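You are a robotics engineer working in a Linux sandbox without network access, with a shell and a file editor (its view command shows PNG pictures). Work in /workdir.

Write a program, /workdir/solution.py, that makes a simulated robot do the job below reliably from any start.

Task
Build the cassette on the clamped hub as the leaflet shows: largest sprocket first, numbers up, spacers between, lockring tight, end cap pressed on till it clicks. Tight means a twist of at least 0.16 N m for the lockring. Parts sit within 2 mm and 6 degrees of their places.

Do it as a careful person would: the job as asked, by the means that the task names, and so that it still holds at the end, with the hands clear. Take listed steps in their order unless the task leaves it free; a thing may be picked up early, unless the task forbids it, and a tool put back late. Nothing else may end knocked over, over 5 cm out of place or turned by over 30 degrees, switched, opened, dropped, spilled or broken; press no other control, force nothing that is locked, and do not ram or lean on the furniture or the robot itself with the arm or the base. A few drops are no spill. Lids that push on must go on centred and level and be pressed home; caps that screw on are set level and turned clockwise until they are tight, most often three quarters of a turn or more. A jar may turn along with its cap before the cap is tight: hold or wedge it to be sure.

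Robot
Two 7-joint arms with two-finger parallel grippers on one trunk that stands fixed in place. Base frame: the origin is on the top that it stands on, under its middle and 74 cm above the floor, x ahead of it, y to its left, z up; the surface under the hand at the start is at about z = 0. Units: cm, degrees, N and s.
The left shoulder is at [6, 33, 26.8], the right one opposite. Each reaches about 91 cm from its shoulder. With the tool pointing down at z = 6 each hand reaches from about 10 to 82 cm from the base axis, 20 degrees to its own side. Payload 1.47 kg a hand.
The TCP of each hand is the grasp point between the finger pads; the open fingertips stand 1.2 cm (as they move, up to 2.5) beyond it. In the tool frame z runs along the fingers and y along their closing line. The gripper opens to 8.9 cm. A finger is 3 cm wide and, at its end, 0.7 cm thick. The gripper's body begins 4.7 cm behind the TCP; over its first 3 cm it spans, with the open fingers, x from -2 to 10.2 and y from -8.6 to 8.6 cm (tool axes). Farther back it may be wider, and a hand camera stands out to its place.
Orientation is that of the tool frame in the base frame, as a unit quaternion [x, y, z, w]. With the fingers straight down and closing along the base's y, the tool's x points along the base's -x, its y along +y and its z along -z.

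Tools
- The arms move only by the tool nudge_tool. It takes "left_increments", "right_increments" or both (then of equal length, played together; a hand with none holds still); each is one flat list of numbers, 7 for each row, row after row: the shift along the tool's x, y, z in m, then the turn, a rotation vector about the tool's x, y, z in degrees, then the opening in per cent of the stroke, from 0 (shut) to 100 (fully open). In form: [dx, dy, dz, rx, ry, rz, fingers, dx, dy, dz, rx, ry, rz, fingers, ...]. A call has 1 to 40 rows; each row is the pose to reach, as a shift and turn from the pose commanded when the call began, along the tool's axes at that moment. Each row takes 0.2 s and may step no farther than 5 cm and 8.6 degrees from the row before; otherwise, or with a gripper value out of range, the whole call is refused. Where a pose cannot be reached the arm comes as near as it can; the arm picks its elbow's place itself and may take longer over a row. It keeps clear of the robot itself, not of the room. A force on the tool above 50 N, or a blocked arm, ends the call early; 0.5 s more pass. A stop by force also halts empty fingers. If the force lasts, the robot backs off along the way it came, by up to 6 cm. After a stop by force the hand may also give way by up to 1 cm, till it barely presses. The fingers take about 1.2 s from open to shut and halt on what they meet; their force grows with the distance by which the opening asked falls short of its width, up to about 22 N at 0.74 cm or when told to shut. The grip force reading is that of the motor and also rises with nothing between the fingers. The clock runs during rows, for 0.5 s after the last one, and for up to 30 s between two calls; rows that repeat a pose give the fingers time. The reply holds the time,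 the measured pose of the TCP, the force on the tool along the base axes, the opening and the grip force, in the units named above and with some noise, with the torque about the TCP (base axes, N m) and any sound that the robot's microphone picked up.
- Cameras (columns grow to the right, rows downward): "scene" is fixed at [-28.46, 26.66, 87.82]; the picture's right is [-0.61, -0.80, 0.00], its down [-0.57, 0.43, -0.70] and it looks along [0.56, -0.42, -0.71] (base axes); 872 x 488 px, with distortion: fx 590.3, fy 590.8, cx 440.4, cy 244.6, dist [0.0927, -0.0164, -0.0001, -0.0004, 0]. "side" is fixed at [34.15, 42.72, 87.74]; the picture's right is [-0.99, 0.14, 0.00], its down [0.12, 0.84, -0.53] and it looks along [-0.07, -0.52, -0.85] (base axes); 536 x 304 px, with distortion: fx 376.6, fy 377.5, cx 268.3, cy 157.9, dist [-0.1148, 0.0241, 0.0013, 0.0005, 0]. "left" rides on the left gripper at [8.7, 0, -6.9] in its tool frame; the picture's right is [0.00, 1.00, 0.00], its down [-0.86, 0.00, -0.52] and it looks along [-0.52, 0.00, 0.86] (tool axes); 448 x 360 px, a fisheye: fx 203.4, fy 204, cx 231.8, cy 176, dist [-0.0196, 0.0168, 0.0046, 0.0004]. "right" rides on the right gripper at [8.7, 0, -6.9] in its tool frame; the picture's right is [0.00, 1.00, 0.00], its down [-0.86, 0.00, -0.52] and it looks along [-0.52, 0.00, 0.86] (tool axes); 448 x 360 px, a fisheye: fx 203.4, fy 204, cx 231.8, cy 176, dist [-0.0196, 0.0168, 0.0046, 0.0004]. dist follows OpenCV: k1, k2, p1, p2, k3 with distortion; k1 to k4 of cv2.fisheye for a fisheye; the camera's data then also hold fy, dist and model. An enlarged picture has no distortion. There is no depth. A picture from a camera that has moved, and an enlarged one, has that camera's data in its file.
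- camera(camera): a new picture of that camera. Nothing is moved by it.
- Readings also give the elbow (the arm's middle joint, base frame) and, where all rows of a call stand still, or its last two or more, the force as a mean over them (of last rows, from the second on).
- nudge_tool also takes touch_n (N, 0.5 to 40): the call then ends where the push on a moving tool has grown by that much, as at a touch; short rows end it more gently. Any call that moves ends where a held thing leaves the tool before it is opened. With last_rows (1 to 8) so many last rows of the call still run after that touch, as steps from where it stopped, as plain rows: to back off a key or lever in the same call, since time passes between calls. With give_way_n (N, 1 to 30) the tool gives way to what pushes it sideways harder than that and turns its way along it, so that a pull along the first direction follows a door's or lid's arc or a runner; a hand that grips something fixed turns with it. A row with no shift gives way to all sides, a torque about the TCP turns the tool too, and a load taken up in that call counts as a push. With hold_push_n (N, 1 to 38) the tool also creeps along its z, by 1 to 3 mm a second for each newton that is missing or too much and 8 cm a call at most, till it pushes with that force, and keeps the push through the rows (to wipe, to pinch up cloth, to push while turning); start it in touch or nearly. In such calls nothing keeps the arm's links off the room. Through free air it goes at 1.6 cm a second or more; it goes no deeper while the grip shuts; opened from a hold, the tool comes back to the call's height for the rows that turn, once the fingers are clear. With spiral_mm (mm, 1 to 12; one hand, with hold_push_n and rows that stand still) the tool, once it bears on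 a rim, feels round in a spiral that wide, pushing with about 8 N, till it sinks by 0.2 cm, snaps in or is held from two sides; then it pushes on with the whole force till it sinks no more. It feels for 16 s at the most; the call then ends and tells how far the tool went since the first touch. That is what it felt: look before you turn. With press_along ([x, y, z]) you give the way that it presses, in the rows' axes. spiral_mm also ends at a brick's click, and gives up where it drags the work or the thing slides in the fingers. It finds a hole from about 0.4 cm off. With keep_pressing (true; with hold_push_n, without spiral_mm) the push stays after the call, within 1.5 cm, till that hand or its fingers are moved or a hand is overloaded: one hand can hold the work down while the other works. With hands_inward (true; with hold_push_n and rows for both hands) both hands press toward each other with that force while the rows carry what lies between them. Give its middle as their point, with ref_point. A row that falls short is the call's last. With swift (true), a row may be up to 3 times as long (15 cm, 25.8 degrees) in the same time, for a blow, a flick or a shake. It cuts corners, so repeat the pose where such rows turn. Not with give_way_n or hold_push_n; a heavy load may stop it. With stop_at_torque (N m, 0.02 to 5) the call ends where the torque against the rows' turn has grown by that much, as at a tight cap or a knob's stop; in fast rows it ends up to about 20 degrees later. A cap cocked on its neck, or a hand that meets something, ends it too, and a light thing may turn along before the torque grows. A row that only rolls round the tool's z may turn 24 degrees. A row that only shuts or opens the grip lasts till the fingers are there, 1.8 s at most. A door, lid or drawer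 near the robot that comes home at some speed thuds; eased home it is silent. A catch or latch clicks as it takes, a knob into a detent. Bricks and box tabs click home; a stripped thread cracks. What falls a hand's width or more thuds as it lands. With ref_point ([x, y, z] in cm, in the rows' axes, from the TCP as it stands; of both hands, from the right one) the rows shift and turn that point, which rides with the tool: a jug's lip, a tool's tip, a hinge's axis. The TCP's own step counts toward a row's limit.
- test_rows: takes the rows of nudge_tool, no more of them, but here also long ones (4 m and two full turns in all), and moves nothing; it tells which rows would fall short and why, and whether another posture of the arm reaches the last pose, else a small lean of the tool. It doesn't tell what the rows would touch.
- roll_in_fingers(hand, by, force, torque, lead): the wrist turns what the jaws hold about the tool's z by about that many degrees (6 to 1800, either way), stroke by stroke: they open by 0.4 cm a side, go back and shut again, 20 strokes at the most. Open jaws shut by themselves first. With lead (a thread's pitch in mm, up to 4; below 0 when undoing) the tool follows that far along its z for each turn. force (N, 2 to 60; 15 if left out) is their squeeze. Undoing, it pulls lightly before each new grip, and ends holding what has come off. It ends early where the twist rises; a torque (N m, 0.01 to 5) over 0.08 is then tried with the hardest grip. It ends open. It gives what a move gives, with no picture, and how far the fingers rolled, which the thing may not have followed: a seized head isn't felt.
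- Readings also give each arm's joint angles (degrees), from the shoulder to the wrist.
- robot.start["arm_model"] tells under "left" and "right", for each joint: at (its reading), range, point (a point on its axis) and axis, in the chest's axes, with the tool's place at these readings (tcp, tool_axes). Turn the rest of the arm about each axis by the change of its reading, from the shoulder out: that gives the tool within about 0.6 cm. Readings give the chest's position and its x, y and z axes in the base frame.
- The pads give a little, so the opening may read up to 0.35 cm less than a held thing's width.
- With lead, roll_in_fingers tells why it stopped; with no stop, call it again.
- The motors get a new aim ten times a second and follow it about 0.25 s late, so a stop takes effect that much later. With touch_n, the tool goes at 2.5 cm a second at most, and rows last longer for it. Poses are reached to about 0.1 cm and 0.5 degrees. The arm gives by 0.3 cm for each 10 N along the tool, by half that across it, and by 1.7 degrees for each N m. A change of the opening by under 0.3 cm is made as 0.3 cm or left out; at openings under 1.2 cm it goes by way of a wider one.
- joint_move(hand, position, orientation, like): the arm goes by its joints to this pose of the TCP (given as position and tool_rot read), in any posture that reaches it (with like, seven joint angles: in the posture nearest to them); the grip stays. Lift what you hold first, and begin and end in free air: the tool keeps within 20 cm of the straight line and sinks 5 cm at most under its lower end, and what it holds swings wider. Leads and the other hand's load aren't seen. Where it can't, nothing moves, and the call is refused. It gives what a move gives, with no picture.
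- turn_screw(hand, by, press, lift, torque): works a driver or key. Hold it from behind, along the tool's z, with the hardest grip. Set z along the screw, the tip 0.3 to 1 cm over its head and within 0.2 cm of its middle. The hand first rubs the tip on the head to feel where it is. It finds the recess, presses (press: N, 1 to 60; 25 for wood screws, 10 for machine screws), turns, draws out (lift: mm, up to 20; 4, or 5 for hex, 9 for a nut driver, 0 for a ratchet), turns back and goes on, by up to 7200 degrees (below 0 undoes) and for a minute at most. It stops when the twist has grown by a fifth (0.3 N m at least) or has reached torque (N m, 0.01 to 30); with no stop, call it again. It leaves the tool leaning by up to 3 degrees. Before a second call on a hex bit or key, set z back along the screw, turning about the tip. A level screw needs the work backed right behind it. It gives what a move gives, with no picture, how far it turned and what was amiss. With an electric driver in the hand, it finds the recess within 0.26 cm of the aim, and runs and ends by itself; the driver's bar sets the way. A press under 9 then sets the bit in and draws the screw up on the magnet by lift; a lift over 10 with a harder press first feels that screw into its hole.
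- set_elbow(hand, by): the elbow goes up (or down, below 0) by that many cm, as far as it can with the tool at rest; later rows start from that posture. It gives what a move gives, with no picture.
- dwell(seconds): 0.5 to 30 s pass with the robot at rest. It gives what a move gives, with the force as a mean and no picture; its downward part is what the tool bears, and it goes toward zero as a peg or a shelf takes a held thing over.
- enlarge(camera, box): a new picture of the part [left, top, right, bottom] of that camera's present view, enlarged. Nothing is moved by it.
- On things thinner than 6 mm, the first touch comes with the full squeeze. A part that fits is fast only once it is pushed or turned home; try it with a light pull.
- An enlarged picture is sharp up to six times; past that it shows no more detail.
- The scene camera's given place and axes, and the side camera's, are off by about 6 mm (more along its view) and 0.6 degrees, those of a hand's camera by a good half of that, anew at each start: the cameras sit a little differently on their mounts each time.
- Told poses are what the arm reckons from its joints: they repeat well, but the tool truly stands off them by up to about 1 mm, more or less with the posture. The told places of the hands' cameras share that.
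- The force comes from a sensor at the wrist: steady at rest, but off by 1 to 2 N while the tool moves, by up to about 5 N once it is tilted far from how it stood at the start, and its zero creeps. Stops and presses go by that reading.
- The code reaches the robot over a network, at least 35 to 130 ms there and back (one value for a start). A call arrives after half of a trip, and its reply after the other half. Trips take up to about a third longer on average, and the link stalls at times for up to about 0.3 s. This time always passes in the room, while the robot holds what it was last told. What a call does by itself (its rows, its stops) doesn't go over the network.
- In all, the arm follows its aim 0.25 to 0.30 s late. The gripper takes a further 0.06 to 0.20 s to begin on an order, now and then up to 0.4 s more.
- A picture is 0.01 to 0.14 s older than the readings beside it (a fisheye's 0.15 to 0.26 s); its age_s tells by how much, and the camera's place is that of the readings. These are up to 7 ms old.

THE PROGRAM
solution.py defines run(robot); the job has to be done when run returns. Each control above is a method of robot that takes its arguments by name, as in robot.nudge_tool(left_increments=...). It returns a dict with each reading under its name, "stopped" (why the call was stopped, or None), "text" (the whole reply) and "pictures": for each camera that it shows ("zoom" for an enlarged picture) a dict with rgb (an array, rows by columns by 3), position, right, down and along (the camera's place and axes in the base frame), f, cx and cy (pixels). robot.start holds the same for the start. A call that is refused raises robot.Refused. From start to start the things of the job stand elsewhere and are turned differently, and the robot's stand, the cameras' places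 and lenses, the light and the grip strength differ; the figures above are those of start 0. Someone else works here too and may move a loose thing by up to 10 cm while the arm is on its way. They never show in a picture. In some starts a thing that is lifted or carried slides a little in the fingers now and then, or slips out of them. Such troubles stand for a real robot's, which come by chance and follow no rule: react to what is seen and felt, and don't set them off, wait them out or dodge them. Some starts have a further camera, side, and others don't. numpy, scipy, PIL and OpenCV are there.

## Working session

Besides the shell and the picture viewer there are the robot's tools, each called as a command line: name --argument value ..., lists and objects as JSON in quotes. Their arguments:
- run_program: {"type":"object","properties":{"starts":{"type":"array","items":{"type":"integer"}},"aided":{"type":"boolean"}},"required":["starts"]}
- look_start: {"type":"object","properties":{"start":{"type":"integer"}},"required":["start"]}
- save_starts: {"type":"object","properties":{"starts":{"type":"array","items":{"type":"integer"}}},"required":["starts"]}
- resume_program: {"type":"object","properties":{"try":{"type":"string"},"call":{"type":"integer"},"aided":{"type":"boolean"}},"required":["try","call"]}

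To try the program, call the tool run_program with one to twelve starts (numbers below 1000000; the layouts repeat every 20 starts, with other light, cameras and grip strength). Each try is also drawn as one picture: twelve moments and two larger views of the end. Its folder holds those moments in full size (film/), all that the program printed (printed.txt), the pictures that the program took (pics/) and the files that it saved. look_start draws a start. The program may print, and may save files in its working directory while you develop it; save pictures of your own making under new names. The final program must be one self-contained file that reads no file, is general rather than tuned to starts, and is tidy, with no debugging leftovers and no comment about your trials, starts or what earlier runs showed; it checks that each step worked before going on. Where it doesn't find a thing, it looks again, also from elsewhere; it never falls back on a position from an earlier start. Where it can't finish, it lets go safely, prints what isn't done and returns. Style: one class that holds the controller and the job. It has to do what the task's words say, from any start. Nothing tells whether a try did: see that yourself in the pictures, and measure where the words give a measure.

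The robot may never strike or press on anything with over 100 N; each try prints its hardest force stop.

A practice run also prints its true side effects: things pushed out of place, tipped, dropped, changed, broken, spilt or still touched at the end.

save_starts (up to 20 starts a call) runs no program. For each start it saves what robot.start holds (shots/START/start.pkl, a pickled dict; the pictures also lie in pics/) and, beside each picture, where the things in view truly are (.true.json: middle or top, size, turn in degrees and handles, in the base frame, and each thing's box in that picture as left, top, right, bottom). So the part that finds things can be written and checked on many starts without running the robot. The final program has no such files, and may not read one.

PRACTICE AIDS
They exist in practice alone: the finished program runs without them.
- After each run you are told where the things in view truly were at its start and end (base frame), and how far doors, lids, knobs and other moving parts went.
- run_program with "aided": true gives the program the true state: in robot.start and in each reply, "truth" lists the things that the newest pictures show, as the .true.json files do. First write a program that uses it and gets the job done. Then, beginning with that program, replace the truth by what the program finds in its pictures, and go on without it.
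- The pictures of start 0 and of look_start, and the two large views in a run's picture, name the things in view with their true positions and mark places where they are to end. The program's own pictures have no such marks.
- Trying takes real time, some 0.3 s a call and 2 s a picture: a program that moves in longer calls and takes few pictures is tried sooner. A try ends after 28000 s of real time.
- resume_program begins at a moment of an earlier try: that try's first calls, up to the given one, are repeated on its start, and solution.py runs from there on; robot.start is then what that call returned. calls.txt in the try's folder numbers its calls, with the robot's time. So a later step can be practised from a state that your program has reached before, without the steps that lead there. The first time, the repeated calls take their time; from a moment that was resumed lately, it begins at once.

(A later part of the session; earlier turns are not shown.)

```bash
cd /workdir && cat src/pb_job.py src/pa_ring.py
```

```text
    # ------------------------------------------------------------------ the job

    def clear_hands(self):
        """Draws both hands clear of the work and puts down whatever they hold."""
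        for hand in sorted(HANDS, key=lambda hand: not self.opening[hand]):
            with suppress(*self.troubles):
                if not self.opening[hand] and self.clearance(hand, self.joints(hand))[0] < 2:
                    self.shift(hand, 5 * UP, step=1.5)
                    self.log('lifted clear')  #DBG
                if not self.opening[hand] and hand in self.source:
                    self.put_back(hand)
            with suppress(*self.troubles):
                if not self.opening[hand]:
                    self.lay_down(hand)
            with suppress(*self.troubles):
                self.back_off(hand)
                self.park(hand)

    def persist(self, name, step):
        """Tries a step until it has worked; tells whether it did."""
        for self.attempt in range(10):
            try:
                self.log('STEP', name)  #DBG
                step()
                return True
            except self.troubles as trouble:
                print(f"{name}: {trouble}")
                self.log('TROUBLE', name, trouble)  #DBG
                self.on_trouble()  #DBG
                self.clear_hands()
        return False

    def on_trouble(self):  #DBG
        self.truth_log('trouble')  #DBG

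    def truth_log(self, tag):  #DBG
        if 'truth' not in self.robot.start: return  #DBG
        T = {}  #DBG
        for cam in ('scene', self.nearer_hand()) if tag == 'trouble' else (self.nearer_hand(),):  #DBG
            T.update({(t['name'], *t['centre']): {**t, 'name': t['name'].replace('shiny ', '').replace('-tooth sprocket', '').replace('sprocket ', '')} for t in self.robot.camera(camera=cam).get('truth', [])})  #DBG
        near = lambda t: np.linalg.norm(np.array(t['centre'][:2]) - self.hub[:2])  #DBG
        if self.hub is not None: self.log('TRUTH', tag, ' '.join(f"{t['name'][:12]}:{t['centre'][2]}" + (f"(d{near(t):.1f},t{t['tilt']})" if t['tilt'] > 1 or near(t) > .17 else '') for t in sorted(T.values(), key=lambda t: t['centre'][2]) if near(t) < 5))  #DBG
        if tag == 'trouble': self.log('ALL', ' '.join(f"{t['name'][:12]}{t['centre']}t{t['tilt']}" for t in T.values()).replace(', ', ','))  #DBG

    def steps(self):
        steps = [("survey", self.survey)]
        for k, (teeth, _) in enumerate(PLATES):
            steps.append((f"{teeth}-tooth sprocket" if teeth else "spoke guard", partial(self.fit_plate, k)))
            if 0 < k < len(PLATES) - 1:
                steps.append((f"spacer {k}", partial(self.fit_spacer, k)))
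        return steps + [("lockring", self.fit_lockring), ("end cap", self.fit_cap)]

    def build(self):
        steps = self.steps()
        while steps and self.persist(*steps[0]):
            steps.pop(0)
            self.checkpoint(len(steps))  #DBG
            if len(steps) % 2 and 2 < len(steps) < 19: self.truth_log('step')  #DBG
        self.clear_hands()
        print("Not done: " + ", ".join(name for name, _ in steps) if steps else "The cassette is built.")

    def checkpoint(self, n):  #DBG
        import pickle  #DBG
        d = {k: v for k, v in self.__dict__.items() if k not in ('robot', 'reading', 'log', 'wide', 'troubles')}  #DBG
        d['last'] = {k: v for k, v in self.reading.items() if k not in ('pictures', 'truth')}  #DBG
        d['first'] = {**d['last'], 'pictures': {h: {**self.robot.start['pictures'][h], 'rgb': np.zeros((360, 448, 0), np.uint8)} for h in HANDS}}  #DBG
        pickle.dump(d, open(f'left{n}.pkl', 'wb'))  #DBG


def run(robot):
    CassetteBuilder(robot).build()

    # ------------------------------------------------------------------ round parts

    def rim_track(self, name, top, part, lean, bearing):
        """The way to take a round part by its rim; leaning fingers hold it near their lower edge.

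        The last spacers are held less deep, so that they reach the splines before the fingertips reach the stack.
        """
        face, radius = part[:, 2], ROUND[name][0]
        depth = min(ROUND[name][5] - 0.25 * ("spacer" in name and len(self.stacked) > 7), top[2] + 0.2)
        aside = 1.35 if lean and "spacer" in name else min(1, abs(lean) / 25)
        closing = unit(np.cross(heading(bearing), face))
        axes = turn(closing, lean) @ tool_frame(-face, closing)
        along, high = axes[:, 2], axes[:, 0] * np.sign(lean)
        tips = top + face * ((1.5 - aside) * high @ face - depth) + high * aside
        in_bench = max(0, 1.5 * abs(axes[2, 0]) - tips[2] - 0.2)
        grasp = tips + along * (in_bench / along[2] - finger_reach(2 * radius))
        return [(grasp + p, axes) for p in (-along * 8, -along * 4, ORIGIN, UP * 1.5, UP * 1.5 - along * 4)]

    def take_round(self, name, tops, part=LEVEL):
        """Takes the handiest of some round parts and strikes it from the list; gives the hand and its pose in it."""
        radius, askew = ROUND[name][0], bool(part[2, 2] < 0.99)
        part = part if askew else LEVEL
        bearings = bearing_of(part[:, 2]) + np.array([-15, 0, 15, 165, 180, 195]) if askew else range(0, 360, 20)
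        for leans in ([0], [0, 15, -15, 25, -25, 35, -35, 45, -45])[askew or self.attempt > 1:]:
            holds = [(n, lean, b) for n in range(len(tops)) for lean in leans for b in bearings]
            tracks = [self.rim_track(name, tops[n], part, lean, b) for n, lean, b in holds]
            if min(self.costs(hand, tracks, 2 * radius + 1).min() for hand in HANDS) < 150:
                break
        beside = [any(0 < np.linalg.norm(top - tops[n]) < 7 and abs(unit(top - tops[n]) @ track[0][1][:, 1]) > 0.7
                      for top in tops) for (n, _, _), track in zip(holds, tracks)]
        sights = np.array([np.linspace(p + axes @ CAMERA_PLACE, grasp, 6) for _, (p, axes), (grasp, _), *_ in tracks])
        past_mast = (np.linalg.norm(sights[:, :, None] - MAST_BALLS[:, :3], axis=3) - MAST_BALLS[:, 3]).min((1, 2))
        extra = 4 * np.abs([lean for _, lean, _ in holds]) + 40 * np.array(beside) + 40 * np.maximum(4 - past_mast, 0)
        grazing = np.maximum(unit(sights[:, -1] - sights[:, 0])[:, 2] + 0.5, 0) * ("spacer" in name)
        extra += 600 * (grazing + np.array([1 + track[0][1][2, 2] for track in tracks]) * askew)
        opening = 2 * radius + (1 if "spacer" in name else 1.6)
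        if name != "pegged spacer":
            extra += self.snags(tracks, opening, tops[0], part, radius)
        hand, best = self.send_tight(tracks, opening, extra)
        n, lean, bearing = holds[best]
        guess = tops.pop(n)
        self.glide(hand, tracks[best][1:2])
        picture = self.snap(hand, guess, radius + 2)
        for rise in (0, 1, 2, -1.3, -2.6):
            top, _, share = self.find_round(picture, name, guess + rise * UP, 1.3 + 0.3 * abs(rise), part)
            top, seen, share = self.find_round(picture, name, top, 0.1, part, True) if askew else (top, part, share)
            self.log('take', name, hand, lean, bearing, top, top - guess, share)  #DBG
            settled = min(abs(top[2] - guess[2] - rise), abs(top[2] - guess[2])) < 0.6
            if share > 0.55 and settled and top[2] > ROUND[name][2] - 0.4:
                break
        else:
            raise RuntimeError(f"the {name} is not where it was seen")
        track = self.rim_track(name, top, seen, lean, bearing)
        self.pick(hand, track, 2 * radius - 0.22, 2 * radius + 0.2, 0.6)
        grasp, axes = track[2]
        self.load[hand] = np.array([[*(top - grasp - UP * ROUND[name][2] / 2) @ axes, radius + 0.4]])
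        return hand, (top - grasp) @ axes, axes.T @ seen

    def round_in_hand(self, hand, name, offset, held):
        """Where a round part sits in the fingers: the middle of its top and its axes, in the tool frame."""
        p, axes = self.pose(hand)
        top, part = p + axes @ offset, axes @ held
        picture = self.snap(hand, top - part[:, 2] * ROUND[name][2] / 2, ROUND[name][0] + 1.3)
        starts = [(0.1, part)] + [(1.0, turn(axes[:, 1], tilt) @ part) for tilt in (0, 15, -15, 30, -30)]
        top, part, share = max((self.find_round(picture, name, top, *start, True) for start in starts), key=share_of)
        self.log('in hand', name, 'slide', (top - p) @ axes - offset, np.degrees(part[:2, 2]), share)  #DBG
        if share < 0.45:
            raise RuntimeError(f"the {name} does not show in the fingers")
        return (top - p) @ axes, axes.T @ part

    def set_round(self, hand, name, offset, held, start, rest, force):
        """Lines a held round part up with the hub, its top at the height start, and lowers it toward the height rest.

        It is let go once it is within 0.3 cm of that, or as near as the fingertips allow.
        """
        above = AXLE_TOP + ROUND[name][4] * (name != "spacer") + 1.9
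        turns = [turn(UP, b) @ held.T for b in range(0, 360, 20)]
        tracks = [[(level(self.axis[hand], z) - a @ offset, a) for z in (above + 2.5, above, rest)] for a in turns]
        self.glide(hand, tracks[self.go(hand, tracks)][1:2])
        for n in range(4):
            offset, held = self.round_in_hand(hand, name, offset, held)
            axis, axes = self.find_stack(hand), self.pose(hand)[1]
            tilt = np.degrees(np.cross(axes @ held[:, 2], UP))
            axes = turn(tilt, np.linalg.norm(tilt) > 3) @ axes
            goal = rest
            if name == "spacer":
                tips = axes[2] @ (UP * finger_reach(self.width(hand)) - offset) - 1.5 * abs(axes[2, 0])
                goal, axis = rest - SPACER_THICK - tips, axis - axes @ SPACER_BIAS
                axis = axis + self.miss()  #DBG
            self.glide(hand, [(level(axis, z) - axes @ offset, axes) for z in (above - 0.8, start)], rest=0, step=1.5)
            if self.thread(hand, offset, level(axis, goal - 0.3), axes, goal + 0.3, force) or n == 3:
                break
            self.glide(hand, [(level(axis, above) - axes @ offset, axes)], step=1.5)
        self.let_go(hand, 2 * ROUND[name][0] + 0.9)

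    def place_round(self, hand, name, *how):
        """Sets a held round part on the hub. One that leaves the fingers over the hub counts as being there."""
        try:
            self.set_round(hand, name, *how)
        finally:
            if self.opening[hand] and np.linalg.norm((self.pose(hand)[0] - self.hub)[:2]) < 4:
                self.placed.add(name)
        if not self.shift(hand, UP * (20.5 - self.aim[hand][0][2])):
            self.back_off(hand)

    def miss(self):  #DBG
        return 0  #DBG

    def centre_spacer(self, hand, top, bearings):
        """Closes the jaws loosely round a spacer that hangs on the splines, so that it is centred and drops.

        Tells whether they still feel it there afterwards.
        """
        self.park(OTHER[hand])
        self.grip(hand, 7)
        low = max(top - 0.1, BODY_TOP - 1.5) + finger_reach(2 * SPACER_RADIUS)
        tracks = self.hub_tracks(hand, (22, 20.5, low), bearings)
        _, (high, axes), _ = tracks[self.go(hand, tracks)]
        self.glide(hand, [(high, axes)])
        p = self.find_stack(hand) + UP * low
        self.glide(hand, [(p, axes)], touch_n=4)
        self.grip(hand, 2 * SPACER_RADIUS + 0.2)
        self.glide(hand, [(p + axes[:, 1] * aside, axes) for aside in (0.14, -0.14, 0)], step=0.06, touch_n=6)
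        self.grip(hand, 3.7)
        hangs = self.width(hand) > 3.9
        self.log('hangs', self.width(hand))  #DBG
        self.grip(hand, 5.5)
        self.glide(hand, [(high, axes)])
        return hangs

    def take_spacer(self):
        """Takes a spacer from its peg, or one that has been dropped."""
        known, self.spacers = self.spacers, []
        known = known or next(filter(None, map(self.pegged_spacers, islice(self.viewpoints(), 3))), [])
        stray = (not known or self.attempt in (1, 2)) and self.stray_spacer()
        if not known and not stray:
            raise RuntimeError("no spacer is to be seen")
        taken = self.take_round("spacer", [stray[0]], stray[1]) if stray else self.take_round("pegged spacer", known)
        self.spacers = known
        return taken

    def fit_spacer(self, k):
        hand, top = self.nearer_hand(), seat(k) + PLATE_THICK / 2 + SPACER_THICK
        if "spacer" not in self.placed:
            hand, offset, held = self.take_spacer()
            self.place_round(hand, "spacer", offset, held, 15.3, top, 5)
            if self.spacer_shows(hand, self.find_stack(hand) + UP * top):
                return self.placed.remove("spacer")
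        for n in range(3):
            if n == 2:
                self.press(hand, top, 3.9)
            hangs = self.centre_spacer(hand, top, range(80 * n, 80 * n + 60, 20))
            if self.spacer_shows(hand, self.find_stack(hand) + UP * top):
                return self.placed.remove("spacer")
        if not hangs and self.stray_spacer():
            self.placed.remove("spacer")
        raise RuntimeError("the spacer does not go home")

    def take_loose(self, name):
        """Finds a round part on the bench and takes it."""
        for picture in self.viewpoints():
            found = [self.find_round(picture, name, guess, 1.0) for guess in self.loose_guesses(picture, name)[:5]]
            self.log('loose', name, [(np.round(f[0], 1).tolist(), round(f[2], 2)) for f in found])  #DBG
            for top, _, share in sorted(found, key=share_of, reverse=True):
                if share > 0.7:
                    sight = top - self.camera(picture)[0]
                    rise = ROUND[name][4] - top[2]
                    if abs(rise) < 6:
                        top = top + sight * rise / sight[2]
                        self.cloud = self.clutter(picture, top)
                        return self.take_round(name, [top])
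        raise RuntimeError(f"the {name} is not to be seen")

    def twist_held(self, hand):
        """The twist in N m that the gripped lockring bears when the fingers try to turn it on."""
        self.grip(hand, 0)
        slack, twists = self.reading[hand + "_moment"][2], []
        for _ in range(4):
            p, axes = self.aim[hand]
            self.glide(hand, [(p, turn(UP, -2) @ axes)], spin=1, rest=2)
            twists.append(self.reading[hand + "_moment"][2] - slack)
        self.grip(hand, 5.2)
        self.log('twists', np.array(twists))  #DBG
        return np.median(twists)

    def lockring_there(self, hand):
        """Whether jaws that stand open round the lockring's place meet it when they close."""
        self.grip(hand, 2.8)
        there = self.width(hand) > 3.3
        self.grip(hand, 5.2)
        return there

    def fit_lockring(self):
        hand, just_set = self.nearer_hand(), "lockring" not in self.placed
        if just_set:
            hand, offset, held = self.take_loose("lockring")
            self.place_round(hand, "lockring", offset, held, 17.0, LOCKRING_SET, 6)
        self.park(OTHER[hand])
        self.park(hand)
        self.grip(hand, 5.2)
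        tracks = self.hub_tracks(hand, (22, 20, 17))
        track = tracks[self.go(hand, tracks)]
        self.glide(hand, track[1:2])
        axis, axes = self.find_stack(hand), track[0][1]
        for n in range(5):
            tips = level(axis, max(LOCKRING_SET - 0.2 * n, LOCKRING_TIGHT + 0.1) - 0.7)
            self.glide(hand, [(tips + UP * finger_reach(3.8), axes)], opening=5.2, touch_n=5)
            if n == 0 and not just_set and not self.lockring_there(hand):
                self.placed.remove("lockring")
                raise RuntimeError("the lockring is not on the hub")
            reply = self.robot.roll_in_fingers(hand=hand, by=720, lead=1.0, torque=0.22)
            self.take_in(hand, reply)
            self.log('roll', reply['fingers rolled'], reply['stopped'], reply['text'].split('strokes')[1][:150], self.pose(hand)[0])  #DBG
            axes = upright(bearing_of(self.aim[hand][1][:, 0]))
            if reply["fingers rolled"] < 715 or n == 4:
                self.glide(hand, [(tips + UP * finger_reach(3.8), axes)], opening=5.2, touch_n=5)
                twist = self.twist_held(hand)
                if twist > 0.185:
                    break
        else:
            raise RuntimeError("the lockring does not come tight")
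        self.shift(hand, 4 * UP)
        if self.press(hand, LOCKRING_TIGHT, 2.5) > 0.2:
            raise RuntimeError("the lockring is tight but not down on the sprockets")
        print(f"The lockring bears a twist of {twist:.2f} N m.")

    def fit_cap(self):
        hand = self.nearer_hand()
        if "end cap" not in self.placed:
            hand, offset, held = self.take_loose("end cap")
            self.heard = ""
            self.place_round(hand, "end cap", offset, held, 18.6, CAP_HOME + 0.6, 14)
        for force in (24, 30, 36):
            height = self.press(hand, CAP_HOME, 0.3, force)
            if height < 0.25 and ("snap" in self.heard or "click" in self.heard):
                return
            if height < -0.3:
                self.placed.remove("end cap")
                raise RuntimeError("the end cap is not on the axle")
        raise RuntimeError("the end cap does not click home")
```

run_program --starts '[312,313,314,315,316,317,318,319,320,321,322,323]'

```text
start 312: the program ran to its end; ended at 1211 s after 820 calls; force stops 0; side effects: none; picture: runs/056_start312/film.png
truly, at the start (base frame, cm): spoke guard middle [45.1, -29.0, 7.7], turned -90.0 degrees; shiny thirty-two-tooth sprocket middle [45.1, 21.0, 7.3], turned -90.0 degrees; sprocket spacer middle [20.9, 6.5, 2.7], turned -88.0 degrees; shiny twenty-eight-tooth sprocket middle [40.3, -29.0, 6.5], turned -90.0 degrees; sprocket spacer middle [20.8, -12.8, 2.7], turned -101.0 degrees; shiny twenty-five-tooth sprocket middle [35.5, 21.0, 5.9], turned -90.0 degrees; sprocket spacer middle [27.3, 6.7, 2.7], turned -88.0 degrees; shiny twenty-two-tooth sprocket middle [40.2, 21.0, 5.3], turned -90.0 degrees; sprocket spacer middle [27.1, -14.0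, 2.7], turned -101.0 degrees; shiny twenty-tooth sprocket middle [30.6, -29.0, 4.9], turned -90.0 degrees; sprocket spacer middle [33.7, 6.8, 2.7], turned -88.0 degrees; shiny eighteen-tooth sprocket middle [30.6, 21.0, 4.5], turned -90.0 degrees; sprocket spacer middle [33.4, -15.2, 2.7], turned -101.0 degrees; shiny sixteen-tooth sprocket middle [35.4, -29.0, 4.1], turned -90.0 degrees; sprocket spacer middle [40.0, 7.0, 2.7], turned -88.0 degrees; shiny fourteen-tooth sprocket middle [25.8, 21.0, 3.7], turned -90.0 degrees
truly, at the end (base frame, cm): spoke guard middle [35.8, -4.0, 10.4], turned -178.0 degrees; shiny thirty-two-tooth sprocket middle [35.8, -4.0, 10.9], turned -10.0 degrees; sprocket spacer middle [35.8, -4.0, 11.5], turned -110.0 degrees; shiny twenty-eight-tooth sprocket middle [35.8, -4.0, 11.3], turned -170.0 degrees; sprocket spacer middle [35.8, -4.0, 11.1], turned -60.0 degrees; shiny twenty-five-tooth sprocket middle [35.8, -4.0, 11.8], turned -10.0 degrees; sprocket spacer middle [35.8, -4.0, 12.0], turned -89.0 degrees; shiny twenty-two-tooth sprocket middle [35.8, -4.0, 12.2], turned -10.0 degrees; sprocket spacer middle [35.8, -4.0, 12.4], turned -80.0 degrees; shiny twenty-tooth sprocket middle [35.8, -4.0, 12.6], turned -10.0 degrees; sprocket spacer middle [35.8, -4.0, 13.6], turned -109.0 degrees; shiny eighteen-tooth sprocket middle [35.8, -4.0, 13.0], turned -10.0 degrees; sprocket spacer middle [35.8, -4.0, 14.1], turned -80.0 degrees; shiny sixteen-tooth sprocket middle [35.8, -4.0, 13.4], turned -170.0 degrees; sprocket spacer middle [35.8, -4.0, 13.2], turned -88.0 degrees; shiny fourteen-tooth sprocket middle [35.8, -4.0, 13.9], turned -10.0 degrees
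The lockring bears a twist of 0.28 N m.
The cassette is built.

start 313: the program ran to its end; ended at 1198 s after 829 calls; force stops 0; side effects: none; picture: runs/056_start313/film.png
truly, at the start (base frame, cm): spoke guard middle [36.4, -28.7, 7.7], turned -91.0 degrees; shiny thirty-two-tooth sprocket middle [36.7, 20.4, 7.3], turned -85.0 degrees; sprocket spacer middle [12.9, 8.4, 2.7], turned -91.0 degrees; shiny twenty-eight-tooth sprocket middle [31.5, -28.6, 6.5], turned -91.0 degrees; sprocket spacer middle [17.9, -15.7, 2.7], turned -93.0 degrees; shiny twenty-five-tooth sprocket middle [27.0, 19.6, 5.9], turned -85.0 degrees; sprocket spacer middle [19.3, 8.2, 2.7], turned -91.0 degrees; shiny twenty-two-tooth sprocket middle [31.8, 20.0, 5.3], turned -85.0 degrees; sprocket spacer middle [24.3, -16.0, 2.7], turned -93.0 degrees; shiny twenty-tooth sprocket middle [21.9, -28.3, 4.9], turned -91.0 degrees; sprocket spacer middle [25.7, 8.1, 2.7], turned -91.0 degrees; shiny eighteen-tooth sprocket middle [22.2, 19.2, 4.5], turned -85.0 degrees; sprocket spacer middle [30.7, -16.4, 2.7], turned -93.0 degrees; shiny sixteen-tooth sprocket middle [26.6, -28.5, 4.1], turned -91.0 degrees; sprocket spacer middle [32.1, 8.0, 2.7], turned -91.0 degrees; shiny fourteen-tooth sprocket middle [17.4, 18.9, 3.7], turned -85.0 degrees
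truly, at the end (base frame, cm): spoke guard middle [25.8, -4.0, 10.4], turned -22.0 degrees; shiny thirty-two-tooth sprocket middle [25.8, -4.0, 10.9], turned -10.0 degrees; sprocket spacer middle [25.8, -4.0, 11.5], turned -131.0 degrees; shiny twenty-eight-tooth sprocket middle [25.8, -4.0, 11.3], turned -50.0 degrees; sprocket spacer middle [25.8, -4.0, 12.4], turned -52.0 degrees; shiny twenty-five-tooth sprocket middle [25.8, -4.0, 11.8], turned -10.0 degrees; sprocket spacer middle [25.8, -4.0, 12.0], turned -129.0 degrees; shiny twenty-two-tooth sprocket middle [25.8, -4.0, 12.2], turned -10.0 degrees; sprocket spacer middle [25.8, -4.0, 14.1], turned -73.0 degrees; shiny twenty-tooth sprocket middle [25.8, -4.0, 12.6], turned -170.0 degrees; sprocket spacer middle [25.8, -4.0, 13.6], turned -111.0 degrees; shiny eighteen-tooth sprocket middle [25.8, -4.0, 13.0], turned -10.0 degrees; sprocket spacer middle [25.8, -4.0, 13.2], turned -73.0 degrees; shiny sixteen-tooth sprocket middle [25.8, -4.0, 13.4], turned -50.0 degrees; sprocket spacer middle [25.8, -4.0, 12.8], turned -112.0 degrees; shiny fourteen-tooth sprocket middle [25.8, -4.0, 13.9], turned -130.0 degrees
The lockring bears a twist of 0.22 N m.
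The cassette is built.

start 314: the program ran to its end; ended at 1210 s after 810 calls; force stops 0; side effects: none; picture: runs/056_start314/film.png
truly, at the start (base frame, cm): spoke guard middle [48.0, -8.2, 7.7], turned -90.0 degrees; shiny thirty-two-tooth sprocket middle [42.4, 40.8, 7.3], turned -85.0 degrees; sprocket spacer middle [18.8, 26.2, 2.7], turned -84.0 degrees; shiny twenty-eight-tooth sprocket middle [43.1, -8.2, 6.5], turned -90.0 degrees; sprocket spacer middle [22.9, 5.6, 2.7], turned -97.0 degrees; shiny twenty-five-tooth sprocket middle [32.8, 39.9, 5.9], turned -85.0 degrees; sprocket spacer middle [25.1, 26.9, 2.7], turned -84.0 degrees; shiny twenty-two-tooth sprocket middle [37.5, 40.3, 5.3], turned -85.0 degrees; sprocket spacer middle [29.2, 4.8, 2.7], turned -97.0 degrees; shiny twenty-tooth sprocket middle [33.5, -8.2, 4.9], turned -90.0 degrees; sprocket spacer middle [31.5, 27.6, 2.7], turned -84.0 degrees; shiny eighteen-tooth sprocket middle [27.9, 39.4, 4.5], turned -85.0 degrees; sprocket spacer middle [35.6, 4.0, 2.7], turned -97.0 degrees; shiny sixteen-tooth sprocket middle [38.2, -8.2, 4.1], turned -90.0 degrees; sprocket spacer middle [37.9, 28.3, 2.7], turned -84.0 degrees; shiny fourteen-tooth sprocket middle [23.1, 38.9, 3.7], turned -85.0 degrees
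truly, at the end (base frame, cm): spoke guard middle [35.8, 16.0, 10.4], turned -178.0 degrees; shiny thirty-two-tooth sprocket middle [35.8, 16.0, 10.9], turned -10.0 degrees; sprocket spacer middle [35.8, 16.0, 14.1], turned -104.0 degrees; shiny twenty-eight-tooth sprocket middle [35.8, 16.0, 11.3], turned -10.0 degrees; sprocket spacer middle [35.8, 16.0, 11.1], turned -78.0 degrees; shiny twenty-five-tooth sprocket middle [35.8, 16.0, 11.8], turned -10.0 degrees; sprocket spacer middle [35.8, 16.0, 12.0], turned -103.0 degrees; shiny twenty-two-tooth sprocket middle [35.8, 16.0, 12.2], turned -10.0 degrees; sprocket spacer middle [35.8, 16.0, 13.2], turned -76.0 degrees; shiny twenty-tooth sprocket middle [35.8, 16.0, 12.6], turned -10.0 degrees; sprocket spacer middle [35.8, 16.0, 12.8], turned -84.0 degrees; shiny eighteen-tooth sprocket middle [35.8, 16.0, 13.0], turned -9.0 degrees; sprocket spacer middle [35.8, 16.0, 13.6], turned -57.0 degrees; shiny sixteen-tooth sprocket middle [35.8, 16.0, 13.4], turned -50.0 degrees; sprocket spacer middle [35.8, 16.0, 12.4], turned -105.0 degrees; shiny fourteen-tooth sprocket middle [35.8, 16.0, 13.9], turned -10.0 degrees
The lockring bears a twist of 0.27 N m.
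The cassette is built.

start 315: the program ran to its end; ended at 1138 s after 797 calls; force stops 0; side effects: none; picture: runs/056_start315/film.png
truly, at the start (base frame, cm): spoke guard middle [43.4, -14.0, 7.7], turned -89.0 degrees; shiny thirty-two-tooth sprocket middle [42.6, 35.6, 7.3], turned -88.0 degrees; sprocket spacer middle [20.4, 21.5, 2.7], turned -85.0 degrees; shiny twenty-eight-tooth sprocket middle [38.5, -14.1, 6.5], turned -89.0 degrees; sprocket spacer middle [22.0, -2.6, 2.7], turned -89.0 degrees; shiny twenty-five-tooth sprocket middle [33.0, 35.3, 5.9], turned -88.0 degrees; sprocket spacer middle [26.8, 22.1, 2.7], turned -85.0 degrees; shiny twenty-two-tooth sprocket middle [37.7, 35.5, 5.3], turned -88.0 degrees; sprocket spacer middle [28.4, -2.4, 2.7], turned -89.0 degrees; shiny twenty-tooth sprocket middle [28.9, -14.3, 4.9], turned -89.0 degrees; sprocket spacer middle [33.2, 22.6, 2.7], turned -85.0 degrees; shiny eighteen-tooth sprocket middle [28.1, 35.2, 4.5], turned -88.0 degrees; sprocket spacer middle [34.8, -2.2, 2.7], turned -89.0 degrees; shiny sixteen-tooth sprocket middle [33.6, -14.2, 4.1], turned -89.0 degrees; sprocket spacer middle [39.6, 23.2, 2.7], turned -85.0 degrees; shiny fourteen-tooth sprocket middle [23.3, 35.0, 3.7], turned -88.0 degrees
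truly, at the end (base frame, cm): spoke guard middle [30.8, 11.0, 10.4], turned 176.0 degrees; shiny thirty-two-tooth sprocket middle [30.8, 11.0, 10.9], turned -10.0 degrees; sprocket spacer middle [30.8, 11.0, 13.2], turned -124.0 degrees; shiny twenty-eight-tooth sprocket middle [30.8, 11.0, 11.3], turned -50.0 degrees; sprocket spacer middle [30.8, 11.0, 11.1], turned -68.0 degrees; shiny twenty-five-tooth sprocket middle [30.8, 11.0, 11.8], turned -50.0 degrees; sprocket spacer middle [30.8, 11.0, 14.1], turned -85.0 degrees; shiny twenty-two-tooth sprocket middle [30.8, 11.0, 12.2], turned -10.0 degrees; sprocket spacer middle [30.8, 11.0, 12.8], turned -70.0 degrees; shiny twenty-tooth sprocket middle [30.8, 11.0, 12.6], turned -10.0 degrees; sprocket spacer middle [30.8, 11.0, 13.6], turned -82.0 degrees; shiny eighteen-tooth sprocket middle [30.8, 11.0, 13.0], turned -130.0 degrees; sprocket spacer middle [30.8, 11.0, 12.4], turned -68.0 degrees; shiny sixteen-tooth sprocket middle [30.8, 11.0, 13.4], turned -10.0 degrees; sprocket spacer middle [30.8, 11.0, 11.5], turned -106.0 degrees; shiny fourteen-tooth sprocket middle [30.8, 11.0, 13.9], turned -130.0 degrees
The lockring bears a twist of 0.28 N m.
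The cassette is built.

start 316: the program ran to its end; ended at 1537 s after 963 calls; force stops 0; side effects: none; picture: runs/056_start316/film.png
truly, at the start (base frame, cm): spoke guard middle [40.2, -38.4, 7.7], turned -85.0 degrees; shiny thirty-two-tooth sprocket middle [45.1, 11.0, 7.3], turned -90.0 degrees; sprocket spacer middle [26.9, -0.9, 2.7], turned -90.0 degrees; shiny twenty-eight-tooth sprocket middle [35.3, -38.7, 6.5], turned -85.0 degrees; sprocket spacer middle [24.8, -25.5, 2.7], turned -83.0 degrees; shiny twenty-five-tooth sprocket middle [35.5, 11.0, 5.9], turned -90.0 degrees; sprocket spacer middle [33.3, -0.9, 2.7], turned -90.0 degrees; shiny twenty-two-tooth sprocket middle [40.2, 11.0, 5.3], turned -90.0 degrees; sprocket spacer middle [31.1, -24.8, 2.7], turned -83.0 degrees; shiny twenty-tooth sprocket middle [25.7, -39.5, 4.9], turned -85.0 degrees; sprocket spacer middle [39.7, -0.9, 2.7], turned -90.0 degrees; shiny eighteen-tooth sprocket middle [30.6, 11.0, 4.5], turned -90.0 degrees; sprocket spacer middle [37.5, -24.0, 2.7], turned -83.0 degrees; shiny sixteen-tooth sprocket middle [30.5, -39.1, 4.1], turned -85.0 degrees; sprocket spacer middle [46.1, -0.8, 2.7], turned -90.0 degrees; shiny fourteen-tooth sprocket middle [25.8, 11.0, 3.7], turned -90.0 degrees
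truly, at the end (base frame, cm): spoke guard middle [35.8, -14.0, 10.4], turned -4.0 degrees; shiny thirty-two-tooth sprocket middle [35.8, -14.0, 10.9], turned -170.0 degrees; sprocket spacer middle [35.8, -14.0, 12.0], turned -106.0 degrees; shiny twenty-eight-tooth sprocket middle [35.8, -14.0, 11.3], turned -170.0 degrees; sprocket spacer middle [35.8, -14.0, 11.1], turned -66.0 degrees; shiny twenty-five-tooth sprocket middle [35.8, -14.0, 11.8], turned -170.0 degrees; sprocket spacer middle [35.8, -14.0, 12.8], turned -110.0 degrees; shiny twenty-two-tooth sprocket middle [35.8, -14.0, 12.2], turned -170.0 degrees; sprocket spacer middle [35.8, -14.0, 13.6], turned -64.0 degrees; shiny twenty-tooth sprocket middle [35.8, -14.0, 12.6], turned -10.0 degrees; sprocket spacer middle [35.8, -14.0, 12.4], turned -129.0 degrees; shiny eighteen-tooth sprocket middle [35.8, -14.0, 13.0], turned -10.0 degrees; sprocket spacer middle [35.8, -14.0, 14.1], turned -64.0 degrees; shiny sixteen-tooth sprocket middle [35.8, -14.0, 13.4], turned -90.0 degrees; sprocket spacer middle [35.8, -14.0, 11.5], turned -110.0 degrees; shiny fourteen-tooth sprocket middle [35.8, -14.0, 13.9], turned -170.0 degrees
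18-tooth sprocket: the left hand has lost its part
16-tooth sprocket: the right hand has lost its part
16-tooth sprocket: the right hand has lost its part
16-tooth sprocket: the right hand has lost its part
The lockring bears a twist of 0.35 N m.
The cassette is built.

start 317: the program ran to its end; ended at 1164 s after 786 calls; force stops 0; side effects: none; picture: runs/056_start317/film.png
truly, at the start (base frame, cm): spoke guard middle [37.4, -23.7, 7.7], turned -92.0 degrees; shiny thirty-two-tooth sprocket middle [39.0, 24.8, 7.3], turned -92.0 degrees; sprocket spacer middle [18.1, 13.2, 2.7], turned -95.0 degrees; shiny twenty-eight-tooth sprocket middle [32.5, -23.5, 6.5], turned -92.0 degrees; sprocket spacer middle [12.1, -12.8, 2.7], turned -82.0 degrees; shiny twenty-five-tooth sprocket middle [29.3, 25.0, 5.9], turned -92.0 degrees; sprocket spacer middle [24.4, 12.7, 2.7], turned -95.0 degrees; shiny twenty-two-tooth sprocket middle [34.1, 24.9, 5.3], turned -92.0 degrees; sprocket spacer middle [18.5, -11.9, 2.7], turned -82.0 degrees; shiny twenty-tooth sprocket middle [22.9, -23.2, 4.9], turned -92.0 degrees; sprocket spacer middle [30.8, 12.1, 2.7], turned -95.0 degrees; shiny eighteen-tooth sprocket middle [24.5, 25.2, 4.5], turned -92.0 degrees; sprocket spacer middle [24.8, -11.1, 2.7], turned -82.0 degrees; shiny sixteen-tooth sprocket middle [27.6, -23.4, 4.1], turned -92.0 degrees; sprocket spacer middle [37.2, 11.6, 2.7], turned -95.0 degrees; shiny fourteen-tooth sprocket middle [19.6, 25.3, 3.7], turned -92.0 degrees
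truly, at the end (base frame, cm): spoke guard middle [30.8, 1.0, 10.4], turned -167.0 degrees; shiny thirty-two-tooth sprocket middle [30.8, 1.0, 10.9], turned -131.0 degrees; sprocket spacer middle [30.8, 1.0, 11.5], turned -116.0 degrees; shiny twenty-eight-tooth sprocket middle [30.8, 1.0, 11.3], turned -10.0 degrees; sprocket spacer middle [30.8, 1.0, 14.1], turned -21.0 degrees; shiny twenty-five-tooth sprocket middle [30.8, 1.0, 11.8], turned -170.0 degrees; sprocket spacer middle [30.8, 1.0, 12.4], turned -154.0 degrees; shiny twenty-two-tooth sprocket middle [30.8, 1.0, 12.2], turned -170.0 degrees; sprocket spacer middle [30.8, 1.0, 11.1], turned -42.0 degrees; shiny twenty-tooth sprocket middle [30.8, 1.0, 12.6], turned 150.0 degrees; sprocket spacer middle [30.8, 1.0, 13.6], turned -115.0 degrees; shiny eighteen-tooth sprocket middle [30.8, 1.0, 13.0], turned -130.0 degrees; sprocket spacer middle [30.8, 1.0, 12.0], turned -43.0 degrees; shiny sixteen-tooth sprocket middle [30.8, 1.0, 13.4], turned 149.0 degrees; sprocket spacer middle [30.8, 1.0, 12.8], turned -113.0 degrees; shiny fourteen-tooth sprocket middle [30.8, 1.0, 13.9], turned -10.0 degrees
The lockring bears a twist of 0.33 N m.
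The cassette is built.

start 318: the program ran to its end; ended at 1227 s after 826 calls; force stops 0; side effects: none; picture: runs/056_start318/film.png
truly, at the start (base frame, cm): spoke guard middle [44.9, -8.3, 7.7], turned -87.0 degrees; shiny thirty-two-tooth sprocket middle [41.8, 39.6, 7.3], turned -92.0 degrees; sprocket spacer middle [25.7, 28.8, 2.7], turned -90.0 degrees; shiny twenty-eight-tooth sprocket middle [40.1, -8.5, 6.5], turned -87.0 degrees; sprocket spacer middle [24.2, 3.9, 2.7], turned -87.0 degrees; shiny twenty-five-tooth sprocket middle [32.1, 39.9, 5.9], turned -92.0 degrees; sprocket spacer middle [32.1, 28.8, 2.7], turned -90.0 degrees; shiny twenty-two-tooth sprocket middle [36.9, 39.8, 5.3], turned -92.0 degrees; sprocket spacer middle [30.5, 4.2, 2.7], turned -87.0 degrees; shiny twenty-tooth sprocket middle [30.5, -9.0, 4.9], turned -87.0 degrees; sprocket spacer middle [38.5, 28.8, 2.7], turned -90.0 degrees; shiny eighteen-tooth sprocket middle [27.3, 40.1, 4.5], turned -92.0 degrees; sprocket spacer middle [36.9, 4.5, 2.7], turned -87.0 degrees; shiny sixteen-tooth sprocket middle [35.2, -8.7, 4.1], turned -87.0 degrees; sprocket spacer middle [44.9, 28.8, 2.7], turned -90.0 degrees; shiny fourteen-tooth sprocket middle [22.4, 40.3, 3.7], turned -92.0 degrees
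truly, at the end (base frame, cm): spoke guard middle [35.8, 16.0, 10.4], turned 170.0 degrees; shiny thirty-two-tooth sprocket middle [35.8, 16.0, 10.9], turned -10.0 degrees; sprocket spacer middle [35.8, 16.0, 12.0], turned -110.0 degrees; shiny twenty-eight-tooth sprocket middle [35.8, 16.0, 11.3], turned -10.0 degrees; sprocket spacer middle [35.8, 16.0, 11.5], turned -48.0 degrees; shiny twenty-five-tooth sprocket middle [35.8, 16.0, 11.8], turned -10.0 degrees; sprocket spacer middle [35.8, 16.0, 13.2], turned -111.0 degrees; shiny twenty-two-tooth sprocket middle [35.8, 16.0, 12.2], turned -10.0 degrees; sprocket spacer middle [35.8, 16.0, 13.6], turned -67.0 degrees; shiny twenty-tooth sprocket middle [35.8, 16.0, 12.6], turned -10.0 degrees; sprocket spacer middle [35.8, 16.0, 12.8], turned -89.0 degrees; shiny eighteen-tooth sprocket middle [35.8, 16.0, 13.0], turned -10.0 degrees; sprocket spacer middle [35.8, 16.0, 14.1], turned -68.0 degrees; shiny sixteen-tooth sprocket middle [35.8, 16.0, 13.4], turned -50.0 degrees; sprocket spacer middle [35.8, 16.0, 11.1], turned -110.0 degrees; shiny fourteen-tooth sprocket middle [35.8, 16.0, 13.9], turned -130.0 degrees
The lockring bears a twist of 0.35 N m.
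The cassette is built.

start 319: the program ran to its end; ended at 1152 s after 776 calls; force stops 0; side effects: none; picture: runs/056_start319/film.png
truly, at the start (base frame, cm): spoke guard middle [40.6, -28.9, 7.7], turned -96.0 degrees; shiny thirty-two-tooth sprocket middle [43.1, 21.0, 7.3], turned -90.0 degrees; sprocket spacer middle [21.3, 6.6, 2.7], turned -87.0 degrees; shiny twenty-eight-tooth sprocket middle [35.7, -28.4, 6.5], turned -96.0 degrees; sprocket spacer middle [21.6, -13.3, 2.7], turned -96.0 degrees; shiny twenty-five-tooth sprocket middle [33.4, 20.9, 5.9], turned -90.0 degrees; sprocket spacer middle [27.6, 7.0, 2.7], turned -87.0 degrees; shiny twenty-two-tooth sprocket middle [38.2, 21.0, 5.3], turned -90.0 degrees; sprocket spacer middle [28.0, -14.0, 2.7], turned -96.0 degrees; shiny twenty-tooth sprocket middle [26.1, -27.4, 4.9], turned -96.0 degrees; sprocket spacer middle [34.0, 7.3, 2.7], turned -87.0 degrees; shiny eighteen-tooth sprocket middle [28.6, 20.9, 4.5], turned -90.0 degrees; sprocket spacer middle [34.4, -14.7, 2.7], turned -96.0 degrees; shiny sixteen-tooth sprocket middle [30.9, -27.9, 4.1], turned -96.0 degrees; sprocket spacer middle [40.4, 7.6, 2.7], turned -87.0 degrees; shiny fourteen-tooth sprocket middle [23.7, 20.9, 3.7], turned -90.0 degrees
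truly, at the end (base frame, cm): spoke guard middle [30.8, -4.0, 10.4], turned -20.0 degrees; shiny thirty-two-tooth sprocket middle [30.8, -4.0, 10.9], turned -10.0 degrees; sprocket spacer middle [30.8, -4.0, 12.0], turned -127.0 degrees; shiny twenty-eight-tooth sprocket middle [30.8, -4.0, 11.3], turned -50.0 degrees; sprocket spacer middle [30.8, -4.0, 12.4], turned -55.0 degrees; shiny twenty-five-tooth sprocket middle [30.8, -4.0, 11.8], turned -170.0 degrees; sprocket spacer middle [30.8, -4.0, 13.6], turned -88.0 degrees; shiny twenty-two-tooth sprocket middle [30.8, -4.0, 12.2], turned -10.0 degrees; sprocket spacer middle [30.8, -4.0, 14.1], turned -75.0 degrees; shiny twenty-tooth sprocket middle [30.8, -4.0, 12.6], turned -10.0 degrees; sprocket spacer middle [30.8, -4.0, 12.8], turned -108.0 degrees; shiny eighteen-tooth sprocket middle [30.8, -4.0, 13.0], turned -130.0 degrees; sprocket spacer middle [30.8, -4.0, 13.2], turned -80.0 degrees; shiny sixteen-tooth sprocket middle [30.8, -4.0, 13.4], turned -50.0 degrees; sprocket spacer middle [30.8, -4.0, 11.1], turned -87.0 degrees; shiny fourteen-tooth sprocket middle [30.8, -4.0, 13.9], turned -130.0 degrees
The lockring bears a twist of 0.37 N m.
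The cassette is built.

start 320: the program ran to its end; ended at 1545 s after 1003 calls; force stops 0; side effects: none; picture: runs/056_start320/film.png
truly, at the start (base frame, cm): spoke guard middle [35.2, -34.0, 7.7], turned -90.0 degrees; shiny thirty-two-tooth sprocket middle [37.6, 15.8, 7.3], turned -90.0 degrees; sprocket spacer middle [12.4, 4.3, 2.7], turned -90.0 degrees; shiny twenty-eight-tooth sprocket middle [30.3, -34.0, 6.5], turned -90.0 degrees; sprocket spacer middle [11.9, -20.6, 2.7], turned -93.0 degrees; shiny twenty-five-tooth sprocket middle [27.9, 15.8, 5.9], turned -90.0 degrees; sprocket spacer middle [18.8, 4.2, 2.7], turned -90.0 degrees; shiny twenty-two-tooth sprocket middle [32.7, 15.8, 5.3], turned -90.0 degrees; sprocket spacer middle [18.3, -20.9, 2.7], turned -93.0 degrees; shiny twenty-tooth sprocket middle [20.6, -34.0, 4.9], turned -90.0 degrees; sprocket spacer middle [25.2, 4.2, 2.7], turned -90.0 degrees; shiny eighteen-tooth sprocket middle [23.1, 15.7, 4.5], turned -90.0 degrees; sprocket spacer middle [24.7, -21.2, 2.7], turned -93.0 degrees; shiny sixteen-tooth sprocket middle [25.4, -34.0, 4.1], turned -90.0 degrees; sprocket spacer middle [31.6, 4.2, 2.7], turned -90.0 degrees; shiny fourteen-tooth sprocket middle [18.2, 15.7, 3.7], turned -90.0 degrees
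truly, at the end (base frame, cm): spoke guard middle [25.8, -9.0, 10.4], turned -25.0 degrees; shiny thirty-two-tooth sprocket middle [25.8, -9.0, 10.9], turned -10.0 degrees; sprocket spacer middle [25.8, -9.0, 11.5], turned -109.0 degrees; shiny twenty-eight-tooth sprocket middle [25.8, -9.0, 11.3], turned -50.0 degrees; sprocket spacer middle [25.8, -9.0, 13.6], turned -133.0 degrees; shiny twenty-five-tooth sprocket middle [25.8, -9.0, 11.8], turned -10.0 degrees; sprocket spacer middle [25.8, -9.0, 11.1], turned -110.0 degrees; shiny twenty-two-tooth sprocket middle [25.8, -9.0, 12.2], turned -10.0 degrees; sprocket spacer middle [25.8, -9.0, 14.1], turned -71.0 degrees; shiny twenty-tooth sprocket middle [25.8, -9.0, 12.6], turned -10.0 degrees; sprocket spacer middle [25.8, -9.0, 12.4], turned -111.0 degrees; shiny eighteen-tooth sprocket middle [25.8, -9.0, 13.0], turned -130.0 degrees; sprocket spacer middle [25.8, -9.0, 13.2], turned -73.0 degrees; shiny sixteen-tooth sprocket middle [25.8, -9.0, 13.4], turned -50.0 degrees; sprocket spacer middle [25.8, -9.0, 12.0], turned -109.0 degrees; shiny fourteen-tooth sprocket middle [25.8, -9.0, 13.9], turned -130.0 degrees
lockring: the left hand has lost its part
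lockring: the lockring does not come tight
lockring: the lockring is not on the hub
lockring: the lockring is not to be seen
lockring: the lockring is not to be seen
lockring: the lockring is not to be seen
lockring: the lockring is not to be seen
lockring: the lockring is not to be seen
lockring: the lockring is not to be seen
lockring: the lockring is not to be seen
Not done: lockring, end cap

start 321: the program ran to its end; ended at 1314 s after 857 calls; force stops 0; side effects: none; picture: runs/056_start321/film.png
truly, at the start (base frame, cm): spoke guard middle [40.5, -13.3, 7.7], turned -86.0 degrees; shiny thirty-two-tooth sprocket middle [40.0, 34.8, 7.3], turned -88.0 degrees; sprocket spacer middle [20.8, 23.5, 2.7], turned -92.0 degrees; shiny twenty-eight-tooth sprocket middle [35.7, -13.6, 6.5], turned -86.0 degrees; sprocket spacer middle [22.4, -1.2, 2.7], turned -83.0 degrees; shiny twenty-five-tooth sprocket middle [30.4, 34.4, 5.9], turned -88.0 degrees; sprocket spacer middle [27.2, 23.4, 2.7], turned -92.0 degrees; shiny twenty-two-tooth sprocket middle [35.1, 34.6, 5.3], turned -88.0 degrees; sprocket spacer middle [28.8, -0.4, 2.7], turned -83.0 degrees; shiny twenty-tooth sprocket middle [26.1, -14.2, 4.9], turned -86.0 degrees; sprocket spacer middle [33.6, 23.2, 2.7], turned -92.0 degrees; shiny eighteen-tooth sprocket middle [25.5, 34.2, 4.5], turned -88.0 degrees; sprocket spacer middle [35.1, 0.4, 2.7], turned -83.0 degrees; shiny sixteen-tooth sprocket middle [30.8, -13.9, 4.1], turned -86.0 degrees; sprocket spacer middle [40.0, 23.0, 2.7], turned -92.0 degrees; shiny fourteen-tooth sprocket middle [20.7, 33.9, 3.7], turned -88.0 degrees
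truly, at the end (base frame, cm): spoke guard middle [30.8, 11.0, 10.4], turned -150.0 degrees; shiny thirty-two-tooth sprocket middle [30.8, 11.0, 10.9], turned -10.0 degrees; sprocket spacer middle [30.8, 11.0, 13.6], turned -131.0 degrees; shiny twenty-eight-tooth sprocket middle [30.8, 11.0, 11.3], turned -10.0 degrees; sprocket spacer middle [30.8, 11.0, 11.5], turned -61.0 degrees; shiny twenty-five-tooth sprocket middle [30.8, 11.0, 11.8], turned -10.0 degrees; sprocket spacer middle [30.8, 11.0, 13.2], turned -111.0 degrees; shiny twenty-two-tooth sprocket middle [30.8, 11.0, 12.2], turned -10.0 degrees; sprocket spacer middle [30.8, 11.0, 12.4], turned -42.0 degrees; shiny twenty-tooth sprocket middle [30.8, 11.0, 12.6], turned -9.0 degrees; sprocket spacer middle [30.8, 11.0, 14.1], turned -90.0 degrees; shiny eighteen-tooth sprocket middle [30.8, 11.0, 13.0], turned -129.0 degrees; sprocket spacer middle [30.8, 11.0, 12.8], turned -63.0 degrees; shiny sixteen-tooth sprocket middle [30.8, 11.0, 13.4], turned -50.0 degrees; sprocket spacer middle [30.8, 11.0, 11.1], turned -112.0 degrees; shiny fourteen-tooth sprocket middle [30.8, 11.0, 13.9], turned 30.0 degrees
The lockring bears a twist of 0.26 N m.
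The cassette is built.

start 322: the program ran to its end; ended at 1172 s after 807 calls; force stops 0; side effects: none; picture: runs/056_start322/film.png
truly, at the start (base frame, cm): spoke guard middle [35.1, -24.0, 7.7], turned -90.0 degrees; shiny thirty-two-tooth sprocket middle [39.9, 24.8, 7.3], turned -88.0 degrees; sprocket spacer middle [17.5, 13.3, 2.7], turned -89.0 degrees; shiny twenty-eight-tooth sprocket middle [30.3, -24.0, 6.5], turned -90.0 degrees; sprocket spacer middle [15.4, -12.5, 2.7], turned -87.0 degrees; shiny twenty-five-tooth sprocket middle [30.2, 24.4, 5.9], turned -88.0 degrees; sprocket spacer middle [23.8, 13.4, 2.7], turned -89.0 degrees; shiny twenty-two-tooth sprocket middle [35.0, 24.6, 5.3], turned -88.0 degrees; sprocket spacer middle [21.8, -12.2, 2.7], turned -87.0 degrees; shiny twenty-tooth sprocket middle [20.6, -24.0, 4.9], turned -90.0 degrees; sprocket spacer middle [30.2, 13.6, 2.7], turned -89.0 degrees; shiny eighteen-tooth sprocket middle [25.4, 24.2, 4.5], turned -88.0 degrees; sprocket spacer middle [28.2, -11.9, 2.7], turned -87.0 degrees; shiny sixteen-tooth sprocket middle [25.4, -24.0, 4.1], turned -90.0 degrees; sprocket spacer middle [36.6, 13.7, 2.7], turned -89.0 degrees; shiny fourteen-tooth sprocket middle [20.5, 24.0, 3.7], turned -88.0 degrees
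truly, at the end (base frame, cm): spoke guard middle [25.8, 1.0, 10.4], turned -19.0 degrees; shiny thirty-two-tooth sprocket middle [25.8, 1.0, 10.9], turned -10.0 degrees; sprocket spacer middle [25.8, 1.0, 12.0], turned -149.0 degrees; shiny twenty-eight-tooth sprocket middle [25.8, 1.0, 11.3], turned -170.0 degrees; sprocket spacer middle [25.8, 1.0, 11.1], turned -50.0 degrees; shiny twenty-five-tooth sprocket middle [25.8, 1.0, 11.8], turned -10.0 degrees; sprocket spacer middle [25.8, 1.0, 14.1], turned -130.0 degrees; shiny twenty-two-tooth sprocket middle [25.8, 1.0, 12.2], turned -10.0 degrees; sprocket spacer middle [25.8, 1.0, 12.8], turned -48.0 degrees; shiny twenty-tooth sprocket middle [25.8, 1.0, 12.6], turned -50.0 degrees; sprocket spacer middle [25.8, 1.0, 13.6], turned -109.0 degrees; shiny eighteen-tooth sprocket middle [25.8, 1.0, 13.0], turned -130.0 degrees; sprocket spacer middle [25.8, 1.0, 13.2], turned -88.0 degrees; shiny sixteen-tooth sprocket middle [25.8, 1.0, 13.4], turned -50.0 degrees; sprocket spacer middle [25.8, 1.0, 12.4], turned -103.0 degrees; shiny fourteen-tooth sprocket middle [25.8, 1.0, 13.9], turned -130.0 degrees
The lockring bears a twist of 0.36 N m.
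The cassette is built.

start 323: the program ran to its end; ended at 3668 s after 2242 calls; force stops 0; side effects: none; picture: runs/056_start323/film.png
truly, at the start (base frame, cm): spoke guard middle [37.7, -28.2, 7.7], turned -87.0 degrees; shiny thirty-two-tooth sprocket middle [35.1, 21.0, 7.3], turned -90.0 degrees; sprocket spacer middle [16.4, 9.1, 2.7], turned -92.0 degrees; shiny twenty-eight-tooth sprocket middle [32.8, -28.5, 6.5], turned -87.0 degrees; sprocket spacer middle [13.6, -16.4, 2.7], turned -86.0 degrees; shiny twenty-five-tooth sprocket middle [25.5, 21.0, 5.9], turned -90.0 degrees; sprocket spacer middle [22.8, 8.9, 2.7], turned -92.0 degrees; shiny twenty-two-tooth sprocket middle [30.2, 21.0, 5.3], turned -90.0 degrees; sprocket spacer middle [20.0, -16.0, 2.7], turned -86.0 degrees; shiny twenty-tooth sprocket middle [23.2, -28.9, 4.9], turned -87.0 degrees; sprocket spacer middle [29.2, 8.7, 2.7], turned -92.0 degrees; shiny eighteen-tooth sprocket middle [20.6, 21.0, 4.5], turned -90.0 degrees; sprocket spacer middle [26.4, -15.6, 2.7], turned -86.0 degrees; shiny sixteen-tooth sprocket middle [28.0, -28.7, 4.1], turned -87.0 degrees; sprocket spacer middle [35.6, 8.6, 2.7], turned -92.0 degrees; shiny fourteen-tooth sprocket middle [15.8, 21.0, 3.7], turned -90.0 degrees
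truly, at the end (base frame, cm): spoke guard middle [25.8, -4.0, 10.4], turned -24.0 degrees; shiny thirty-two-tooth sprocket middle [25.8, -4.0, 10.9], turned -10.0 degrees; sprocket spacer middle [25.8, -4.0, 11.5], turned -132.0 degrees; shiny twenty-eight-tooth sprocket middle [25.8, -4.0, 11.3], turned -50.0 degrees; sprocket spacer middle [25.8, -4.0, 13.6], turned 94.0 degrees; shiny twenty-five-tooth sprocket middle [25.8, -4.0, 11.8], turned -10.0 degrees; sprocket spacer middle [25.9, -4.0, 14.1], turned -90.0 degrees; shiny twenty-two-tooth sprocket middle [25.8, -4.0, 12.2], turned -10.0 degrees; sprocket spacer middle [25.8, -4.0, 12.0], turned -67.0 degrees; shiny twenty-tooth sprocket middle [25.8, -4.0, 12.6], turned -170.0 degrees; sprocket spacer middle [25.8, -4.0, 12.4], turned -110.0 degrees; shiny eighteen-tooth sprocket middle [25.8, -4.0, 13.0], turned -130.0 degrees; sprocket spacer middle [25.8, -4.0, 13.2], turned -85.0 degrees; shiny sixteen-tooth sprocket middle [25.8, -4.0, 13.4], turned -50.0 degrees; sprocket spacer middle [25.8, -4.0, 11.1], turned -112.0 degrees; shiny fourteen-tooth sprocket middle [25.8, -4.0, 13.9], turned -130.0 degrees
25-tooth sprocket: the left arm cannot get to its work
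25-tooth sprocket: the plate is not in its slot
16-tooth sprocket: the plate is not in its slot
16-tooth sprocket: the plate is not in its slot
16-tooth sprocket: the plate is not in its slot
16-tooth sprocket: the plate is not in its slot
16-tooth sprocket: the plate is not in its slot
16-tooth sprocket: the plate is not in its slot
14-tooth sprocket: the plate is not in its slot
14-tooth sprocket: the plate is not in its slot
The lockring bears a twist of 0.36 N m.
The cassette is built.
```

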